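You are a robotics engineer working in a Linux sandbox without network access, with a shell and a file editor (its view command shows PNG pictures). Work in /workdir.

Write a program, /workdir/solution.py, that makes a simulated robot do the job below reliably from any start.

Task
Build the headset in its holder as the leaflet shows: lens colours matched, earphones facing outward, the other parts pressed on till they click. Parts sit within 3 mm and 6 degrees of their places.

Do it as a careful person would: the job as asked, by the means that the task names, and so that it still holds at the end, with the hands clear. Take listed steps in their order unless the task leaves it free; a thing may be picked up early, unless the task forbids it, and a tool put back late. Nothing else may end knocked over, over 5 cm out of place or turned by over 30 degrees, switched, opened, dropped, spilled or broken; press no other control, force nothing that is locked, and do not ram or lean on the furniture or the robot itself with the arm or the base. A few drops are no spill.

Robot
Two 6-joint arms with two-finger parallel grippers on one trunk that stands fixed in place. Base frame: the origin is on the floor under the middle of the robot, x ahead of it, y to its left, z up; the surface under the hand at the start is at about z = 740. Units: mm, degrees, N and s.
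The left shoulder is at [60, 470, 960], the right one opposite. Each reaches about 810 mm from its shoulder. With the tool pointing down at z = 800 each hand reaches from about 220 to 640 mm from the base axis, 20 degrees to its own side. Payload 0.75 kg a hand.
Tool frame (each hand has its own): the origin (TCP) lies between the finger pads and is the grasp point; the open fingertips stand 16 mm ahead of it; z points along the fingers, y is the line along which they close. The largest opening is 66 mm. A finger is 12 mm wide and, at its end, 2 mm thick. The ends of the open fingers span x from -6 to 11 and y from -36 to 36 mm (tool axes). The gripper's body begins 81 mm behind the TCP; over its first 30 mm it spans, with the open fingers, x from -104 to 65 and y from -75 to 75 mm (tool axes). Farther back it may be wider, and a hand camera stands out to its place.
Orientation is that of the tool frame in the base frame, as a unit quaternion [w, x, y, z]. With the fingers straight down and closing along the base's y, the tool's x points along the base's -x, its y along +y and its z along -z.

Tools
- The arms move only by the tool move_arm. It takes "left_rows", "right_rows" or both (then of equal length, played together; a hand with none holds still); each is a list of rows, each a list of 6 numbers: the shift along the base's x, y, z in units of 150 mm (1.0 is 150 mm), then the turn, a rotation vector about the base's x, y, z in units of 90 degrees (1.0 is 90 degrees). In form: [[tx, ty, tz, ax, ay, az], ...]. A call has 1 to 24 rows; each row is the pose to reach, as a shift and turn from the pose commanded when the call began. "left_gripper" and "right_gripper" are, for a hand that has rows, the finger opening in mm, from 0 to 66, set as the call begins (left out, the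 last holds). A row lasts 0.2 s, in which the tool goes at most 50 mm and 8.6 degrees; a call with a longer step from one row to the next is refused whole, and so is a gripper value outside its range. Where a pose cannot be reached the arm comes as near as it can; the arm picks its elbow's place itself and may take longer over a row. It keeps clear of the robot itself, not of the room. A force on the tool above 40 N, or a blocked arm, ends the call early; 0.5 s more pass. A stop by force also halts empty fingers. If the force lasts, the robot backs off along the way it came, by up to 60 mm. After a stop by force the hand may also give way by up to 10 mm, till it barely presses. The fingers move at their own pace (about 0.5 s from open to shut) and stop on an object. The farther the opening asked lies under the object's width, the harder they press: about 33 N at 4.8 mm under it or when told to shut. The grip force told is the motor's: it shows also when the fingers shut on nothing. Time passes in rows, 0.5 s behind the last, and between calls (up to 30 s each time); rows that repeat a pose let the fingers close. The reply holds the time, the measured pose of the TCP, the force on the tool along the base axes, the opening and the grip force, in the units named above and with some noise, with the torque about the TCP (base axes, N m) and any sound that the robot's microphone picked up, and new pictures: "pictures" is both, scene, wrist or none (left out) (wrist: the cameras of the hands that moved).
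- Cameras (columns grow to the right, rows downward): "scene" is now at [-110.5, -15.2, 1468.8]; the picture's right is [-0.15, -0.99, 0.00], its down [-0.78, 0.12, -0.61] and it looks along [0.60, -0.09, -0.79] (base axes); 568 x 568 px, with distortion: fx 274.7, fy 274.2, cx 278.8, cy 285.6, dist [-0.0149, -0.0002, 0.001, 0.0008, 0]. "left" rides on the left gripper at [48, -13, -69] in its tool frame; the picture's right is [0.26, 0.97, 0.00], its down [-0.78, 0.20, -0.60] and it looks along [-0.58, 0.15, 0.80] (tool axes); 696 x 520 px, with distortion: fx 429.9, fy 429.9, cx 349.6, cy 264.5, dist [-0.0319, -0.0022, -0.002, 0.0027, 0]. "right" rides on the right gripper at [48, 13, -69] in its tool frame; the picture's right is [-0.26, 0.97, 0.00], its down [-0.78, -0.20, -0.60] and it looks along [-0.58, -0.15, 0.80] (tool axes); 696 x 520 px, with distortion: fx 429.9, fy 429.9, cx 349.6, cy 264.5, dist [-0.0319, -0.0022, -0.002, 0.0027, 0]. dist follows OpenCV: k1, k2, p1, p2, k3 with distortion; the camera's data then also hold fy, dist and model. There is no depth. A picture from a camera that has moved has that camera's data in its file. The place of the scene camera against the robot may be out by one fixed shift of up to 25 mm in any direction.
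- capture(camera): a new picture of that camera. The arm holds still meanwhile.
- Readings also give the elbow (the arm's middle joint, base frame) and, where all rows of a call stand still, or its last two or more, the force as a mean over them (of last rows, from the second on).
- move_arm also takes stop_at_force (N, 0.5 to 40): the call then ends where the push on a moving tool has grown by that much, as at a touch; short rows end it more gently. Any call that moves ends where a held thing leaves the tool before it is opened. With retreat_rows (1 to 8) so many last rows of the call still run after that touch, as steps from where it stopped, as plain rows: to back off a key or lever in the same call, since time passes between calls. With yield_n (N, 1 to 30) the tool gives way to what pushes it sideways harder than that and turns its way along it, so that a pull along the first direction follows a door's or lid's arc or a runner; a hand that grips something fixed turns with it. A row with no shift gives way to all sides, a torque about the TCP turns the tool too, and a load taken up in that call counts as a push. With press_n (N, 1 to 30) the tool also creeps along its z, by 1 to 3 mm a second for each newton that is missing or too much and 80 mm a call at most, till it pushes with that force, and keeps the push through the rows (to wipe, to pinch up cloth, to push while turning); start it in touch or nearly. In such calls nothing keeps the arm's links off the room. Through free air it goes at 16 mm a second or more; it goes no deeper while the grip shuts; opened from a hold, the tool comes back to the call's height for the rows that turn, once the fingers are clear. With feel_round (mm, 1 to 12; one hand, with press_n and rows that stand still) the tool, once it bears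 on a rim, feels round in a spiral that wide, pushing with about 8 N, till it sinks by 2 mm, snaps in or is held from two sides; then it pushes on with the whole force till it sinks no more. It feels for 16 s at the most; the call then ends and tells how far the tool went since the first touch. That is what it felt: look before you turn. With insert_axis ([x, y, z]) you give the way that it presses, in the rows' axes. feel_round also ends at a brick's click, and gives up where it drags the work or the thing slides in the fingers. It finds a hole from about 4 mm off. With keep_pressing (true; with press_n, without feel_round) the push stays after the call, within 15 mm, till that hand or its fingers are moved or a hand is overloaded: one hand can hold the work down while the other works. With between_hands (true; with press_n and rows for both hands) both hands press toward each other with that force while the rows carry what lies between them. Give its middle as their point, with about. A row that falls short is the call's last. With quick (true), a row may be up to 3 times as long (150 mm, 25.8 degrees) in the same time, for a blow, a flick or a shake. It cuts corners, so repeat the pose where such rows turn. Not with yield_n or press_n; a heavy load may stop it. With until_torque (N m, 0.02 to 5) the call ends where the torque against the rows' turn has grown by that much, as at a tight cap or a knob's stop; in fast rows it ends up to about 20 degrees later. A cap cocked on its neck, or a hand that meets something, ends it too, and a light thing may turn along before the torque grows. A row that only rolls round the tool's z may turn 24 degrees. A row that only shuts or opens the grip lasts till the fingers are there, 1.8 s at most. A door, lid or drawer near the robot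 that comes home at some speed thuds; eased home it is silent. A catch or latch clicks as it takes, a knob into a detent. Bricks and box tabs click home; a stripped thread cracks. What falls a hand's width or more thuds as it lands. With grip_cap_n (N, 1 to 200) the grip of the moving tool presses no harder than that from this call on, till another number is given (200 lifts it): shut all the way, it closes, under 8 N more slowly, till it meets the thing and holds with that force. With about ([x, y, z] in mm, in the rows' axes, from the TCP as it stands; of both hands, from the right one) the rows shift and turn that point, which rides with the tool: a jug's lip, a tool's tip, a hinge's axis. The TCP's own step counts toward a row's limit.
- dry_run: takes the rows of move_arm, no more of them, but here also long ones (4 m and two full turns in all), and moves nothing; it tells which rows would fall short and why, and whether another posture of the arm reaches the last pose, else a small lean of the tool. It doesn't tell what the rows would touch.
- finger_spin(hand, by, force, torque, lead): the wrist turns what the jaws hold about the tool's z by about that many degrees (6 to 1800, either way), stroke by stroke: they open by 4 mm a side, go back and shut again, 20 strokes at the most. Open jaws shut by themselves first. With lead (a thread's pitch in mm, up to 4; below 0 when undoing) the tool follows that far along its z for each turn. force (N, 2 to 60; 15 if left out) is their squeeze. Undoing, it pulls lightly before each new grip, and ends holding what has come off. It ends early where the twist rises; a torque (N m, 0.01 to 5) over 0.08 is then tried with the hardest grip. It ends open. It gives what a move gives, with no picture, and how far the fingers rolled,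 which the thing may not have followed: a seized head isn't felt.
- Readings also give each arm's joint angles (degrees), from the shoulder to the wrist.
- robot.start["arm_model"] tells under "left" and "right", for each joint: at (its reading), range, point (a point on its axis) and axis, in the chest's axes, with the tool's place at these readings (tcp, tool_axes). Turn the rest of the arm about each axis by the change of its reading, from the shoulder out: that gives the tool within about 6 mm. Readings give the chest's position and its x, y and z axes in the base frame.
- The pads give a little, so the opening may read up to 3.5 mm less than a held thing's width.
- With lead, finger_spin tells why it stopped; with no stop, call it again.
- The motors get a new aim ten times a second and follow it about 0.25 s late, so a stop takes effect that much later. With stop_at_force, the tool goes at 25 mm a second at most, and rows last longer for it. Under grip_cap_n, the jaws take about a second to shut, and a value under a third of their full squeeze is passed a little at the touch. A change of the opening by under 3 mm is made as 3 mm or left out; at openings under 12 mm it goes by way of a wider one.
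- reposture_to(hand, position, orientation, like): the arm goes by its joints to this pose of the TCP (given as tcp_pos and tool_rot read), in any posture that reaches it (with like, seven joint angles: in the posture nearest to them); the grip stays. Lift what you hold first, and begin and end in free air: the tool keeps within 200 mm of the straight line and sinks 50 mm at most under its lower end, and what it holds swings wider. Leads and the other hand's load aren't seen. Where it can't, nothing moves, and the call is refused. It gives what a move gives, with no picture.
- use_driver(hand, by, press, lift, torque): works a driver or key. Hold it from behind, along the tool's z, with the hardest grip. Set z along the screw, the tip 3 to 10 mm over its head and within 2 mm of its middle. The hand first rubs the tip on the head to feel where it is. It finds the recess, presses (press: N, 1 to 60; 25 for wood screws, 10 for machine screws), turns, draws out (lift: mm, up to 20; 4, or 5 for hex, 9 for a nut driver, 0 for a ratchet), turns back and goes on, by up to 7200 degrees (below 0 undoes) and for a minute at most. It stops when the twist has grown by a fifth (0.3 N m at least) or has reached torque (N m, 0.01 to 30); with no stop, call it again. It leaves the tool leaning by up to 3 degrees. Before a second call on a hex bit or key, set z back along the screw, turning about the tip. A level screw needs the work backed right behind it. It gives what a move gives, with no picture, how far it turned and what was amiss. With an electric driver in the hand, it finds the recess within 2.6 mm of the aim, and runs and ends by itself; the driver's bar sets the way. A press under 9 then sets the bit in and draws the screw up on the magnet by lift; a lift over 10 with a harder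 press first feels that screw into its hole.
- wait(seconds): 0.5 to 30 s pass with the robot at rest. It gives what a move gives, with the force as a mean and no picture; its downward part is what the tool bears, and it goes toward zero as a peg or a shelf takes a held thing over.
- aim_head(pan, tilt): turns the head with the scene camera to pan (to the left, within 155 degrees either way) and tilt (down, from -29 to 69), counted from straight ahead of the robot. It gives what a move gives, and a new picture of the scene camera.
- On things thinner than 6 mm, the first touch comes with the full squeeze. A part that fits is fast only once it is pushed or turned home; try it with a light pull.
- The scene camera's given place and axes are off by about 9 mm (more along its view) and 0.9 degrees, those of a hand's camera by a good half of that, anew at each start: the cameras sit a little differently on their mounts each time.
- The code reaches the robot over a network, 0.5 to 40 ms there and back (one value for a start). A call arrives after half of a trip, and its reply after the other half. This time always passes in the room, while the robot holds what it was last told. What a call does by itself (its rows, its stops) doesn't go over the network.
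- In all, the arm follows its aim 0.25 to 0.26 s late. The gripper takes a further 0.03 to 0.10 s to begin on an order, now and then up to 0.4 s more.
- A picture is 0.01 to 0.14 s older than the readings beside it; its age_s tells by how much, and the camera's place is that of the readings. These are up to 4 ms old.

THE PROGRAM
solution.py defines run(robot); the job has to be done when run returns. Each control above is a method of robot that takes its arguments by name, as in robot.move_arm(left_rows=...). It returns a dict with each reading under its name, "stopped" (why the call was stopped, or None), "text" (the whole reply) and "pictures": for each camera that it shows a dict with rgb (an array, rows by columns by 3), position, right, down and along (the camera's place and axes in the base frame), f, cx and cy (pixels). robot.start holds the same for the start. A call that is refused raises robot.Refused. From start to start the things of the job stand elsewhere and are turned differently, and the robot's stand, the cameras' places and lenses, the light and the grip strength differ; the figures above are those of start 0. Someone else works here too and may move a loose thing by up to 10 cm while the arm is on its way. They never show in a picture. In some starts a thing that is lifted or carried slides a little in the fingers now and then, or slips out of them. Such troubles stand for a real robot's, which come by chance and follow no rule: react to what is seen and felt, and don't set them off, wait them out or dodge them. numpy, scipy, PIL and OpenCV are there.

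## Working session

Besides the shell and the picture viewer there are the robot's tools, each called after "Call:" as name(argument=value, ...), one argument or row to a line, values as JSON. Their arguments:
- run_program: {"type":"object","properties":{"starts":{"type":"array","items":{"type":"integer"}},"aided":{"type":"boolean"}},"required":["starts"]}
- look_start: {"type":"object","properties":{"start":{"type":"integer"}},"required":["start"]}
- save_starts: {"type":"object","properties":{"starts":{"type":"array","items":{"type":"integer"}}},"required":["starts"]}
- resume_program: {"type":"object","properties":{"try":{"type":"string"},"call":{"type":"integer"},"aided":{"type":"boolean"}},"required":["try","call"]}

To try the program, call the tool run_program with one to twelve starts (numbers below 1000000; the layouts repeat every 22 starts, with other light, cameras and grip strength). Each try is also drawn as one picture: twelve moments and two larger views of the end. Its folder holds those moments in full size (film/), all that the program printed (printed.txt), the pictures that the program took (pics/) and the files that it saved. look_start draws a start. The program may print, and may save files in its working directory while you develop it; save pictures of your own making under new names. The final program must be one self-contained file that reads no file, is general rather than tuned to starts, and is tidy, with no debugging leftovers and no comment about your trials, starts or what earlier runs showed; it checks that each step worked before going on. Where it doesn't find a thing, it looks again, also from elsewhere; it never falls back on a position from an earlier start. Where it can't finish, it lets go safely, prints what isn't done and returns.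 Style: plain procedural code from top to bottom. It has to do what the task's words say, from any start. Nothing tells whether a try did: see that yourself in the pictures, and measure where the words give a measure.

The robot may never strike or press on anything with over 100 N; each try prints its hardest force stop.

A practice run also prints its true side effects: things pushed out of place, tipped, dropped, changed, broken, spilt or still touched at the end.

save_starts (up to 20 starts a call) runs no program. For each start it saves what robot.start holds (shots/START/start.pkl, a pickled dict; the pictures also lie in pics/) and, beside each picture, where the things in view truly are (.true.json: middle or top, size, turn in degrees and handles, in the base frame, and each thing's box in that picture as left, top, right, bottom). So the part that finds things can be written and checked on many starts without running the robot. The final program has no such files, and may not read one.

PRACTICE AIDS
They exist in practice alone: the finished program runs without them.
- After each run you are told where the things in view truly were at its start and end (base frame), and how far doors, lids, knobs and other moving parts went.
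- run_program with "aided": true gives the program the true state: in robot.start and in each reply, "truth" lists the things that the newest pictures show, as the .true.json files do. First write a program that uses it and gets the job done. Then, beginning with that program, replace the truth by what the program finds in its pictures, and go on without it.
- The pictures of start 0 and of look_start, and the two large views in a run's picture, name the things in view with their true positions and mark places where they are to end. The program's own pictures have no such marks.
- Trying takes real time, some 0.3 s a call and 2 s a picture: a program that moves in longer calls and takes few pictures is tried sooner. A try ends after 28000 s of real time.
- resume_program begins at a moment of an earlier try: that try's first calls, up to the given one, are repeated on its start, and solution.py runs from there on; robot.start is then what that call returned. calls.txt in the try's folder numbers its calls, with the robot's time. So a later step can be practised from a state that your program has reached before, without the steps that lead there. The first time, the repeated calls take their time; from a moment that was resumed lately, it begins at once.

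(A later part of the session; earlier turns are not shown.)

```bash
cd /workdir && sed -n 1385,1820p solution.py
```

```text
def find_body(robot):
    """Finds the body, its holder, the strap arms in their stand and the leaflet in a picture from the head."""
    camera = "scene camera"
    for pan, tilt in ((0, 45), (-15, 38), (15, 52)):
        view = prepare(take_in(robot.aim_head(pan=pan, tilt=tilt))["pictures"]["scene"])
        believe(camera, None, view["told"], [15, 15, 15, 1, 1, 1])
        survey_picture(view, camera)
        score, T = max(identify(view, camera, "body", [np.eye(4)]), key=first, default=(0, None))
        if score > 0.4:
            lay("body", camera, T)
            believe("holder", "body", np.eye(4), [0.7, 0.7, 0.3, 0.2, 0.2, 0.4])
            for name, x in SLOTS.items():
                believe(name, "holder", pose([x, -178, 4]), [0.3, 0.3, 0.2, 1, 1.5, 1.5])
            observe(view, camera, ["body", "holder"])
            find_leaflet(view, camera)
            return
    raise Trouble("the headset's body isn't to be seen")


def fingers_fit(robot, hand, enough):
    """Learns how a hand's camera sits from pictures of the fingers at three openings, if all of them fit well enough.
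    One picture alone may fit a wrong pose, so each in turn is tried as the first."""
    views, tried = [], []
    for width in (20, 44, 66):
        grip(robot, hand, width)
        views.append((ARM[hand]["width"], snap(robot, hand)))
    before = copy.deepcopy(BELIEF)
    for k in (1, 2, 0):
        fits = []
        for width, view in views[k:] + views[:k]:
            ARM[hand]["width"] = width
            fits.append(observe(view, hand + " camera", [hand]).get(hand, 0))
        tried.append((sum(fits), min(fits), copy.deepcopy(BELIEF)))
        BELIEF.update(copy.deepcopy(before))
    _, worst, belief = max(tried, key=first)
    if worst >= enough:
        BELIEF.update(belief)
    return worst >= enough


def calibrate(robot, hand):
    """Learns how a hand's camera sits from pictures of the fingers, and the arm's errors from pictures of the body."""
    side, used = 1 - 2 * HANDS.index(hand), []
    for x, y, enough in ((330, 150, 0.5), (380, 250, 0.5), (300, 60, 0)):
        if turn_to(robot, hand, [x, where("body")[1, 3] + side * y, TABLE], 330, 10) and fingers_fit(robot, hand, enough):
            break
    for distance, slant in ((330, 30), (230, 20), (230, 50)):
        if turn_to(robot, hand, where("body")[:3, 3] + 40 * Z, distance, slant, used):
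            spot_parts(look(robot, hand)[0], hand + " camera", PARTS)
            used.append(where(hand + " camera")[:3, 2])


def sweep(robot, hand, names, slant, any_way_up=False):
    """Looks over a hand's side of the table for the parts that are missing."""
    side = 1 - 2 * HANDS.index(hand)
    for x, y in ((340, 90), (340, 320), (600, 320), (620, 90)):
        if not set(names) <= set(known()) and turn_to(robot, hand, [x, where("body")[1, 3] - 60 + side * y, TABLE], 340, slant):
            spot_parts(look(robot, hand)[0], hand + " camera", names, any_way_up)


def survey(robot):
    for hand in HANDS:
        raised = ARM[hand]["q"] - [0, 12, 0, 0, 0, 0]
        play(robot, hand, steps_along(hand, [commanded(hand), raised, PARKED]))
    find_body(robot)
    for hand in HANDS:
        calibrate(robot, hand)
        sweep(robot, hand, PARTS, 25)
        park(robot, hand)
    for name in 2 * list(PARTS):
        with contextlib.suppress(Trouble):
            if name not in known() or MISSED[name] > 1:
                find_again(robot, name)
    BARE["planes"] = ConvexHull([where(name)[:2, 3] for name in known() if name != "leaflet"]).equations


def look_round(robot, name, place):
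    """Looks at a place from several sides until a part has shown clearly from near by; tells whether it has."""
    for hand in sorted(HANDS, key=lambda hand: norm(place - SHOULDER[hand])):
        used = []
        park(robot, other(hand))
        for count, slant in enumerate((15, 40, 25, 35, 15)):
            near = count > 0 and name in known()
            place = middle(name, where(name)) if name in known() else place
            if count > 2 and not near or not turn_to(robot, hand, place, 200 if near else 280, slant, used[-2:]):
                continue
            used.append(where(hand + " camera")[:3, 2])
            loose = name in loose_parts()
            if name in known():
                doubt(name, [3, 3, 0, 0, 0, 4 * (not alike_all_round(name, where(name)))] if loose else [1.5] * 3 + [2] * 3)
            view, fits = look(robot, hand)
            if near and fits.get(name, 0) > (0.5 if loose else FITS):
                return True
            if loose and fits.get(name, 1) < 0.5:
                forget(name)
            if name not in known():
                spot_parts(view, hand + " camera", [name], True)
    return False


def find_again(robot, name):
    """Looks for a part where it is believed to be, then round there, and then all over the table."""
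    place = middle(name, where(name)) if name in known() else apply(where("body"), [120, 0, 10])
    if BELIEF["parent"].get(name) in HANDS:
        place[2] = TABLE
        forget(name)
    if look_round(robot, name, place):
        return
    for slant, hand in itertools.product((15, 45, 30), HANDS):
        forget(name)
        park(robot, other(hand))
        sweep(robot, hand, [name], slant, True)
        if name in known():
            place = middle(name, where(name))
            if look_round(robot, name, place):
                return
            MISTAKEN[name].append(place)
    forget(name)
    raise Trouble(f"the {name} isn't to be seen")


# ---------------------------------------------------------------- taking and leaving parts

SLIP = np.array([0.6, 0.2, 0.6, 0.7, 2.0, 0.7])


def check_grip(robot, name, hand):
    """Looks how a held part sits in the fingers, allowing for a slip; tells how well it fits the picture."""
    if ARM[hand]["width"] < 2:
        raise Trouble(f"the {name} has slipped out of the fingers")
    view, before, tried = snap(robot, hand), copy.deepcopy(BELIEF), []
    for slip in (0.5, 4):
        BELIEF.update(copy.deepcopy(before))
        doubt(name, slip * SLIP, PAD)
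        tried.append((observe(view, hand + " camera", in_sight()).get(name, 0), copy.deepcopy(BELIEF)))
        if tried[0][0] > 0.55:
            break
    fit, belief = tried[-1] if tried[-1][0] > max(1.3 * tried[0][0], FITS) else tried[0]
    BELIEF.update(belief)
    return fit


def see_in_place(robot, name, hand, enough):
    """Makes sure that a part still is where a hand is going; gives the view."""
    view, fits = look(robot, hand)
    if fits.get(name, 0) < enough:
        raise Trouble(f"the {name} isn't where it was")
    return view


def take(robot, name, hand, index):
    """Takes a part in one of its grasps and lifts it."""
    grasp, width = PARTS[name]["grasps"][index], PARTS[name]["widths"][index]
    lift = max(40, PARTS[name]["depth"] + 15) if BELIEF["parent"][name] else 40
    TRIED.append((name, hand, index))
    park(robot, other(hand))
    travel(robot, hand, nearest_reading(hand, backed_off(where(name) @ grasp, HOVER)), min(width + OPEN_TO_TAKE, 66))
    doubt(name, [1, 1, 0, 0, 0, 0])
    view = see_in_place(robot, name, hand, 0.3)
    doubtful = name in loose_parts() and name not in PUT_DOWN and not alike_all_round(name, where(name))
    if doubtful and lies_turned_round(view, hand + " camera", name):
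        raise Trouble(f"the {name} lies the other way round")
    glide(robot, hand, backed_off(where(name) @ grasp, 22))
    see_in_place(robot, name, hand, 0.2)
    glide(robot, hand, backed_off(where(name) @ grasp, 7))
    settle(robot, hand, where(name) @ grasp, 1.0)
    grip(robot, hand, 0)
    if abs(ARM[hand]["width"] - width + 1.5) > 3.5:
        raise Trouble(f"the fingers missed the {name}")
    off = between(pose(PAD), relative(name, hand)[0] @ grasp @ pose(PAD)) * [1, 0, 1, 0, 1, 0]
    believe(name, hand, nudged(pose(PAD), off) @ inv(grasp @ pose(PAD)), [0] * 6)
    doubt(name, 1.5 * SLIP, PAD)
    glide(robot, hand, pose(lift * Z) @ where(hand), free=False)
    if check_grip(robot, name, hand) < 0.35:
        raise Trouble(f"the {name} doesn't sit right in the fingers")


def tool_for(name, parent, T, height=0.0):
    """The pose of the hand that holds a part, for the part to be some way above a pose in some frame."""
    return where(parent) @ pose(height * Z) @ T @ inv(BELIEF["pose"][name])


def let_go(robot, name, hand, parent):
    """Opens the fingers and draws the hand back."""
    grip(robot, hand, min(ARM[hand]["width"] + OPEN_TO_LEAVE + 2, 66))
    attach(name, parent, [0.7, 0.7, 0.7, 1.5, 1.5, 1.5])
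    glide(robot, hand, backed_off(where(hand), HOVER), free=False)


def set_down(robot, name, hand, T):
    """Sets a held part on the table. A place where it doesn't come down isn't chosen again."""
    travel(robot, hand, nearest_reading(hand, tool_for(name, None, T, 35)))
    check_grip(robot, name, hand)
    BLOCKED.append(middle(name, T))
    settle(robot, hand, tool_for(name, None, T, 5), 1.5, 2)
    glide(robot, hand, tool_for(name, None, T, -1), 3, free=False)
    if middle(name, where(name))[2] > middle(name, T)[2] + 6:
        raise Trouble(f"something lies under the {name}")
    BLOCKED.pop()
    let_go(robot, name, hand, None)
    lay(name, hand + " camera", pose([*where(name)[:2, 3] - T[:2, 3], 0]) @ T)
    PUT_DOWN.add(name)
    if look(robot, hand)[1].get(name, 0) < FITS:
        find_again(robot, name)


def get_rid_of(robot, name, hand):
    """Sets a held part on the bare table in a way that the grip allows: at rest if it can, else as it hangs."""
    solids, best = obstacles(name), (np.inf, None)
    for rest, risk in PARTS[name]["rests"] + [(standing(MODELS[name], where(name)), np.inf)]:
        poses, crowded = free_poses(name, rest, solids)
        if len(poses):
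            tools = poses @ inv(BELIEF["pose"][name])
            gaps = clearance(arm_points(hand, tools, hand_points(ARM[hand]["width"] + OPEN_TO_LEAVE)), solids, TABLE - 3)
            cost = min(risk, 10) + crowded + strain(hand, tools) + strain(hand, pose(35 * Z) @ tools)
            cost += np.where(gaps > 1.5, 1 - tools[:, 2, 2] ** 2, np.inf)
            best = min(best, (cost.min(), poses[cost.argmin()]), key=first)
    if best[1] is None:
        raise Trouble(f"there is no place to leave the {name}")
    set_down(robot, name, hand, best[1])


# ---------------------------------------------------------------- fitting a part
# The joints are too soft to aim a part into a socket with half a millimetre of play. So the part is leant, set on the rim
# beside its place, slid along until its low side is caught, and only then set straight and pressed home.

ASIDE = 2.5
GENTLE = {"arm": (4, 1.5), "earphone": (4, 2), "band": (5, 2), "dial": (5, 2)}  # the push down and across while sliding
FIRMEST = 33.0  # once the force reads this much, a push isn't made harder
CAUGHT = set()  # parts that have been slid toward their places before
PRESSED = set()  # parts that the fingertips have pressed since they were put in


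def leant(name, way):
    """The lean (rotation vector, degrees) with which a part is slid in some direction, and how much that raises it."""
    mouth = PARTS[name]["mouth"]
    if PARTS[name]["round"]:
        slope, raised = way * np.clip(2.0 / mouth, -0.19, 0.19), 0.0
    else:
        slope = np.sign(way) * np.clip(1.3 / mouth, -0.11, 0.11) * [1, name != "head band"]
        raised = np.ptp(np.abs(slope * mouth))
    return np.degrees([-slope[1], slope[0], 0]), raised


def off_place(T, shift, lean):
    return nudged(T, np.r_[shift, lean])


def ways_to_slide(name, hand, T):
    """Level directions in which to slide a part into its place, the best first."""
    outward = (where("body") @ T)[:2, 3] - SHOULDER[hand][:2]
    outward /= norm(outward)
    if PARTS[name]["round"]:
        ways = np.array([apply(turn("z", a), [*outward, 0])[:2] for a in (0, 180, 40, -40, 140, -140)])
    else:
        ways = np.array([(1, 1), (1, -1), (-1, 1), (-1, -1)], float)
    tools = np.array([tool_for(name, "body", off_place(T, [*(-ASIDE * way), PARTS[name]["depth"]], leant(name, way)[0])) for way in ways])
    gaps = clearance(arm_points(hand, tools, hand_points(ARM[hand]["width"])), obstacles(name))
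    along = ways @ outward / norm(ways)
    return ways[np.argsort(strain(hand, tools) + (np.maximum(4 - gaps, 0) / 2) ** 2 + 2 * (1 - np.abs(along)) - 0.2 * along)]


def off_by(name, T):
    return between(T, relative(name, "body")[0])


def own_place(name):
    """The pose on the body in which a part is to end, in the turn that is nearest to its present one."""
    turns = len(PARTS[name]["twins"])
    return min((PARTS[name]["goal"] @ turn("z", 360 * k / turns) for k in range(turns)), key=lambda T: norm(off_by(name, T)[3:]))


def seated(name, T):
    """Whether a part has gone into a place, if perhaps not yet home. One that has been pressed in vain has not."""
    off, leeway = off_by(name, T), 8 if BELIEF["parent"][name] in HANDS else 3.5
    near = norm(off[:2]) < leeway and off[2] < (7 if PARTS[name]["depth"] > 10 else 3.8) and norm(off[3:]) < 15
    return clicked(name) or near and name not in PRESSED


def catch(robot, name, hand, T, way, aside):
    """Sets a held part on the rim of its place, slides it in and sets it straight."""
    depth, (lean, raised), (down, across) = PARTS[name]["depth"], leant(name, way), GENTLE.get(name.split()[-1], (6, 4))
    start = np.r_[-aside * way, depth + raised]
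    glide(robot, hand, tool_for(name, "body", off_place(T, start + 7 * Z, lean)))
    look(robot, hand)
    settle(robot, hand, tool_for(name, "body", off_place(T, start + 3 * Z, lean)), 1.5, 2)
    sunk, loaded, slid, straight = (np.interp(range(1, 24), span, [0, 1]) for span in ((0, 4), (4, 9), (9, 16), (16, 23)))
    shifts = np.c_[np.outer(slid * (aside + 1) - aside, way), start[2] + 3 - 3.5 * sunk - straight * raised]
    tools = [tool_for(name, "body", off_place(T, shift, lean * (1 - r))) for shift, r in zip(shifts, straight)]
    forces = [np.r_[across * s * way / norm(way), -down * n - 2 * r] for n, s, r in zip(loaded, slid, straight)]
    for phase in (slice(0, 9), slice(9, 16), slice(16, 23)):
        bear(robot, hand, tools[phase], forces[phase], BELIEF["pose"][name][:3, 3])
    check_grip(robot, name, hand)


def sink(robot, hand, tool, point, drop, force, rock=0.0):
    """Leads a hand down toward a pose, while a point that rides with it rocks a little and pushes on a part with some force.
    The arm learns from how far to the side it ends."""
    pivot, count = pose(apply(tool, point)), 6 + int(abs(drop) / 5)
    height = apply(where(hand), point)[2] - pivot[2, 3]
    pivots = [off_place(pivot, (height - drop * t) * Z, rock * np.sin(np.pi * t) * np.r_[np.cos(7 * t), np.sin(7 * t), 0])
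              for t in np.linspace(0, 1, count + 1)[1:]]
    tools = np.array(pivots) @ inv(pivot) @ tool
    bear(robot, hand, tools, -np.outer(np.interp(range(count), [-1, 3], [ARM[hand]["push"], force]), Z), point)
    aside = (apply(tool, PAD) - apply(where(hand), PAD)) * [1, 1, 0]
    aside *= np.clip(norm(aside) - 1, 0, 2) / (norm(aside) + 1e-6)
    ARM[hand]["bias"] += np.linalg.solve(joint_slopes(hand, ARM[hand]["q"]), np.r_[aside, 0, 0, 0])


def lower(robot, name, hand, T, drop, force):
    rock = min(1.0, 25 / np.abs(PARTS[name]["mouth"]).max())
    sink(robot, hand, tool_for(name, "body", T), BELIEF["pose"][name][:3, 3], drop, force, rock)


def ease_off(robot, hand, point):
    """Lets a push fade, without lifting or rocking what it bears on."""
    bear(robot, hand, [where(hand)] * 6, -np.outer(np.linspace(ARM[hand]["push"], 6, 7)[1:], Z), point)


def press_held(robot, name, hand, T):
    """Presses a held part ever harder until it clicks, as long as it goes in at all and the fingers don't slide down on it."""
    for force in (12, 18, 24, 29, 34, 38):
        height = off_by(name, T)[2]
        if clicked(name) or norm(ARM[hand]["force"]) > FIRMEST or height < -4 or force > 15 and height > PARTS[name]["depth"] - 1:
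            break
        lower(robot, name, hand, T, 1, force)
    ease_off(robot, hand, BELIEF["pose"][name][:3, 3])


def fingertip(tool):
    """The lowest point of the shut fingers' end, in the tool's frame."""
    return np.array([4.5, 0, 15.4]) + np.multiply.outer(np.clip(-tool[..., 2, 0] / 0.03, -5, 5), X)


def poking(hand, point):
    """The cost of the easiest tool pose in which a hand, leaning to its own side, has its fingertips on a point; and that pose."""
    tools = pose(point) @ VIEWS
    tools[:, :3, 3] -= np.einsum("nij,nj->ni", tools[:, :3, :3], fingertip(tools))
    cost = np.maximum(strain(hand, tools), strain(hand, pose(25 * Z) @ tools)) + (np.degrees(np.arccos(-tools[:, 2, 2])) / 40) ** 2
    cost += 6 * np.maximum(0.35 + np.sign(SHOULDER[hand][1]) * tools[:, 1, 2], 0)
    order = np.argsort(cost)[:300]
    points = arm_points(hand, pose(6 * Z) @ tools[order], hand_points(0))
    gap = np.minimum(clearance(points, obstacles()), clearance(points + [0, 0, 0, 25], arm_solids(other(hand))))
    cost = cost[order] + np.where(gap > 2, np.maximum(5 - gap, 0), np.inf)
    return cost.min(), tools[order[cost.argmin()]]


def press_with_fingertips(robot, name):
    """Presses a part that sits in its place until there is a click: with one hand, or a wide one with both, one at either end."""
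    clicks = HEARD["clicks"]
    points = sorted(apply(where(name), PARTS[name]["press"]), key=lambda point: -point[1])
    hands, tools = HANDS if len(points) > 1 else [min(HANDS, key=lambda hand: poking(hand, points[0])[0])], {}
    park(robot, other(hands[0]))
    for hand, point in zip(hands, points):
        cost, tool = poking(hand, point)
        if not np.isfinite(cost):
            continue
        tools[hand] = inv(where(name)) @ tool
        travel(robot, hand, nearest_reading(hand, pose(25 * Z) @ tool), 0)
        look(robot, hand)
        settle(robot, hand, pose(4 * Z) @ where(name) @ tools[hand], 1.5, 3)
        sink(robot, hand, where(name) @ tools[hand], fingertip(tool), 4, 5)
    PRESSED.add(name)
    for force, hand in itertools.product((10, 15, 20, 25, 30, 34, 38, 42, 46), tools):
        if HEARD["clicks"] <= clicks and norm(ARM[hand]["force"]) < FIRMEST:
            sink(robot, hand, where(name) @ tools[hand], fingertip(where(hand)), 1, force)
    for hand in tools:
        ease_off(robot, hand, fingertip(where(hand)))
    for hand in tools:
        glide(robot, hand, pose(30 * Z) @ where(hand), free=False)


def look_from_beside(robot, name, hand):
    """Has the other hand's camera see from two sides how a held part hangs."""
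    watcher, used = other(hand), [where(hand + " camera")[:3, 2]]
    doubt(name, 1.5 * SLIP, PAD)
    for _ in range(2):
        if turn_to(robot, watcher, where(name)[:3, 3], 240, 60, used):
            view, fits = look(robot, watcher)
            if fits.get(name, 1) < FITS:
                doubt(name, 4 * SLIP, PAD)
                observe(view, watcher + " camera", [name])
            used.append(where(watcher + " camera")[:3, 2])
    park(robot, watcher)


def insert(robot, name, hand, T):
    """Brings a held part into a place on the body or in the stand, with a light push. Any further try begins with a look from beside."""
    depth = PARTS[name]["depth"]
    travel(robot, hand, nearest_reading(hand, tool_for(name, "body", T, depth + 25)))
    check_grip(robot, name, hand)
    for way, aside in zip(ways_to_slide(name, hand, T)[[0, 1, 0, 2]], (ASIDE, ASIDE + 0.5, ASIDE + 1.5, ASIDE + 1)):
        if not np.isfinite(strain(hand, tool_for(name, "body", T, depth))):
            break
        if name in CAUGHT:
            look_from_beside(robot, name, hand)
        CAUGHT.add(name)
        catch(robot, name, hand, T, way, aside)
        lower(robot, name, hand, T, max(off_by(name, T)[2] - depth + 2, 2), 7)
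        if depth > 10 and off_by(name, T)[2] < depth - 2:
            lower(robot, name, hand, T, off_by(name, T)[2] - 3, 4)
        if T[2, 3] > 40 and name in CLICKING and norm(apply(inv(BELIEF["pose"][name]), PAD)[:2]) < 30:
            press_held(robot, name, hand, T)
        else:
            lower(robot, name, hand, T, 2, 6)
        check_grip(robot, name, hand)
        if seated(name, T):
            return
        glide(robot, hand, tool_for(name, "body", T, depth + 12), free=False)
        check_grip(robot, name, hand)
    raise Trouble(f"the {name} doesn't go in")


def leave_in_place(robot, name, hand):
    """Lets go of a part that has gone into its place, and looks whether it stays there."""
    T = own_place(name)
    let_go(robot, name, hand, "body")
    believe(name, "body", T, [0.4, 0.4, 0.7, 0.7, 0.7, 0.7])
    if look(robot, hand)[1].get(name, 0) < FITS and not clicked(name):
        find_again(robot, name)


def put_back(robot, name, hand):
    """Puts a held strap arm back into its slot in the stand."""
    slot = pose([SLOTS[name], -178, 4])
    insert(robot, name, hand, slot)
    CAUGHT.discard(name)
    let_go(robot, name, hand, "holder")
    believe(name, "holder", slot, [0.3, 0.3, 0.2, 1.5, 4, 1.5])
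    if look(robot, hand)[1].get(name, 0) < FITS:
        find_again(robot, name)


# ---------------------------------------------------------------- parts that no hand can get at
```

```bash
cd /workdir && sed -n 1820,2050p solution.py
```

```text
def hardship(name, T, solids):
    return min(room(hand, name, T, solids).min() for hand in HANDS)


def sticks_for(height):
    """Poses of a strap arm that pushes along x at something so high: upright, or leant for more reach; each with its cost."""
    sticks = []
    for sideways, forward, twin in itertools.product((0, -30, 30), (0, -15, 15), (0, 180)):
        stick = standing(STRAP, turn("y", forward) @ turn("x", sideways) @ turn("z", twin))
        points = placed(stick, skin(STRAP, 0))
        pushing = points[points[:, 2] < height, 1]
        sticks.append((abs(forward) / 30 + abs(sideways) / 10, pose(-(pushing.min() + pushing.max()) / 2 * Y) @ stick))
    return sticks


def best_stroke(name):
    """The easiest way to push a part over the table with a strap arm until a hand can take it.
    Gives its cost, the strap arm, the hand, the grasp's index, the strap arm's first pose and the push."""
    T, later, cleared, best = where(name), obstacles_by_then(name), obstacles_by_then(name, *loose_parts()), (np.inf,)
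    straps = [strap for strap in known() if strap in SLOTS and strap != name and BELIEF["parent"][strap] in ("holder", None)]
    takes = {(strap, hand): 2 * room(hand, strap, where(strap), obstacles(strap)) for strap in straps for hand in HANDS}
    points, centre = placed(T, skin(MODELS[name], 0)), middle(name, T) * [1, 1, 0]
    sticks = sticks_for(points[:, 2].max() - TABLE - 4)
    for heading in (turn("z", angle) for angle in range(0, 360, 10)):
        way = heading[:3, 0]
        behind = centre + way * (((points[:, :3] - centre) @ way).min() - 11) + (TABLE + 4) * Z
        for length in range(25, 150, 12):
            if clearance((points + np.r_[length * way, 0])[None], obstacles(name), 0) < 1 or not on_table(centre + length * way, 90):
                break
            there = hardship(name, pose(length * way) @ T, cleared) + length / 60
            if there < min(best[0], 8):
                there = min(there + 4, hardship(name, pose(length * way) @ T, later) + length / 60)
            for (strap, hand), (leaning, stick) in itertools.product(takes, sticks) if there < 12 else ():
                start, push = pose(behind) @ heading @ stick, (length + 8) * way
                ends, cost = np.array([start, pose(push) @ start]), there + leaning + takes[strap, hand]
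                if cost.min() < best[0] and clearance(placed(ends, skin(STRAP, 0)), obstacles(strap, name), 0).min() > 4:
                    for end in ends:
                        cost += room(hand, strap, end, obstacles(strap), 30, 0) if cost.min() < best[0] else 0
                    best = min(best, (cost.min(), strap, hand, cost.argmin(), start, push), key=first)
    return best


def rake(robot, name):
    """Pushes a part to where a hand can take it, with a strap arm for a stick.
    If the left hand can't reach the stand, a strap arm is laid out for it."""
    cost, *stroke = best_stroke(name)
    if not np.isfinite(cost) and BELIEF["parent"].get("left strap arm") == "holder" and set_aside(robot, "left strap arm"):
        cost, *stroke = best_stroke(name)
    if not np.isfinite(cost):
        raise Trouble(f"no hand can get at the {name}")
    strap, hand, index, start, push = stroke
    give_back = put_back if BELIEF["parent"][strap] else get_rid_of
    take(robot, strap, hand, index)
    travel(robot, hand, nearest_reading(hand, tool_for(strap, None, start, 35)))
    check_grip(robot, strap, hand)
    settle(robot, hand, tool_for(strap, None, start, 8), 2, 2)
    settle(robot, hand, tool_for(strap, None, start), 1.5, 2)
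    for share in np.linspace(0, 1, 2 + int(norm(push) / 30))[1:]:
        glide(robot, hand, tool_for(strap, None, pose(share * push) @ start), 5)
    believe(name, None, pose(push * (1 - 8 / norm(push))) @ where(name), [5, 5, 0.2, 0.3, 0.3, 10])
    glide(robot, hand, tool_for(strap, None, pose(push * (1 - 6 / norm(push))) @ start, 40), free=False)
    give_back(robot, strap, hand)
    find_again(robot, name)


def make_room(robot, name):
    """Makes a part easier to take: sets aside a loose part that is in the way, or else rakes it out."""
    hard = hardship(name, where(name), obstacles(name))
    for near in sorted(loose_parts(), key=lambda near: norm(where(near)[:3, 3] - where(name)[:3, 3]))[1:5]:
        if hardship(name, where(name), obstacles(name, near)) < min(6, hard - 1) and set_aside(robot, near):
            return
    rake(robot, name)


def set_aside(robot, name):
    """Moves a part to a free place from which it is easily built in; tells whether it could."""
    cost, hand, index, _, T = next_move(name, obstacles(name), True)
    if np.isfinite(cost):
        take(robot, name, hand, index)
        set_down(robot, name, hand, T)
    return np.isfinite(cost)


# ---------------------------------------------------------------- the job


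def free_hands(robot):
    """Brings both hands into free air with nothing in them, an empty one first."""
    for hand in sorted(HANDS, key=lambda hand: bool(held_by(hand))):
        name = held_by(hand)
        grip(robot, hand, None)
        if name and ARM[hand]["width"] > 2 and seated(name, own_place(name)):
            leave_in_place(robot, name, hand)
        elif name and ARM[hand]["width"] > 2:
            glide(robot, hand, pose((PARTS[name]["depth"] + 15) * Z) @ where(hand), free=False)
            park(robot, other(hand))
            with contextlib.suppress(Trouble):
                if name in SLOTS:
                    put_back(robot, name, hand)
            if held_by(hand):
                get_rid_of(robot, name, hand)
        elif not parked(hand):
            grip(robot, hand, min(ARM[hand]["width"] + 12, 66))
            glide(robot, hand, backed_off(where(hand), 45), free=False)
            if name:
                find_again(robot, name)


def keep_within_reach(robot, name):
    """Moves a part at the outset, if the growing headset would screen it or make it hard to get at when its turn comes."""
    late = PARTS[name]["goal"][2, 3] > 90
    for _ in range(2):
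        now, later = (hardship(name, where(name), solids) for solids in (obstacles(name), obstacles_by_then(name)))
        if (late and behind_body(middle(name, where(name)), 0) or later > now + 3) and set_aside(robot, name):
            return
        if np.isfinite(later) and (not late or np.isfinite(next_move(name, obstacles_by_then(name))[0])):
            return
        make_room(robot, name)


def press_home(robot, name):
    """Presses a part that hasn't clicked yet and, if something has popped out, the parts before it too."""
    so_far = CLICKING[:CLICKING.index(name) + 1]
    for pressed in so_far[::-1] if HEARD["pops"] else [name]:
        if not clicked(name):
            press_with_fingertips(robot, pressed)
    if not clicked(name):
        raise Trouble(f"the {name} doesn't click")
    HEARD["pops"] = 0


def build_in(robot, name):
    """Brings a part from wherever it lies to its place, and presses it home."""
    for moves in itertools.count():
        if seated(name, own_place(name)):
            break
        if moves == 6:
            raise Trouble(f"the {name} hasn't come to its place")
        cost, hand, index, parent, T = next_move(name, obstacles(name))
        if not np.isfinite(cost):
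            make_room(robot, name)
            continue
        take(robot, name, hand, index)
        PRESSED.discard(name)
        if parent:
            insert(robot, name, hand, T)
            leave_in_place(robot, name, hand)
        else:
            set_down(robot, name, hand, T)
        TRIED.clear()
    if name in CLICKING:
        press_home(robot, name)


def look_over(robot):
    """Looks the built headset over from both sides; gives the parts that are seen to sit askew.
    Barrels and strap arms are largely hidden by then, and are judged by the parts that they carry; the dial has only just been seen."""
    for name in PARTS:
        doubt(name, [1.5] * 3 + [2] * 3)
    for hand in HANDS:
        park(robot, other(hand))
        for height, slant in ((70, 30), (150, 55)):
            if turn_to(robot, hand, where("body")[:3, 3] + height * Z, 260, slant):
                look(robot, hand)
    offs = {name: off_by(name, own_place(name)) for name in PARTS if not name.endswith(("barrel", "arm", "dial"))}
    return [name for name, off in offs.items() if norm(off[:3]) > 3.5 or norm(off[3:]) > 7]


def persist(robot, step, name, tries):
    """Does a step with a part, once all parts that seem to have been moved are found again.
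    After a trouble, finds the part anew and tries again; gives the last trouble if it fails."""
    trouble = None
    for _ in range(tries):
        try:
            if trouble or any(map(held_by, HANDS)):
                free_hands(robot)
            if name not in known() or trouble and not clicked(name):
                find_again(robot, name)
            for stray in loose_parts():
                if MISSED[stray] > 1:
                    find_again(robot, stray)
            step(robot, name)
            return None
        except Exception as error:
            trouble = error
    return trouble


def withdraw(robot, trouble):
    """Brings both hands clear of the work; after a trouble, they first let go of what they hold."""
    for _ in range(3):
        try:
            if trouble:
                free_hands(robot)
            for hand in HANDS:
                park(robot, hand)
            return
        except Exception as error:
            trouble = error
    print(f"Not done: the hands aren't clear ({trouble}).")


def run(robot):
    begin_belief(robot.start)
    left_to_do, trouble = list(PARTS), None
    try:
        survey(robot)
        for name in loose_parts():
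            persist(robot, keep_within_reach, name, 3)
        for name in PARTS:
            trouble = persist(robot, build_in, name, 6)
            if trouble:
                break
            left_to_do.remove(name)
        for name in [] if trouble else look_over(robot):
            print(f"Not done: the {name} seems to sit askew.")
    except Exception as error:
        trouble = error
    if trouble:
        print(f"Not done: {', '.join(left_to_do) or 'the last look'} ({trouble}).")
    withdraw(robot, trouble)
```

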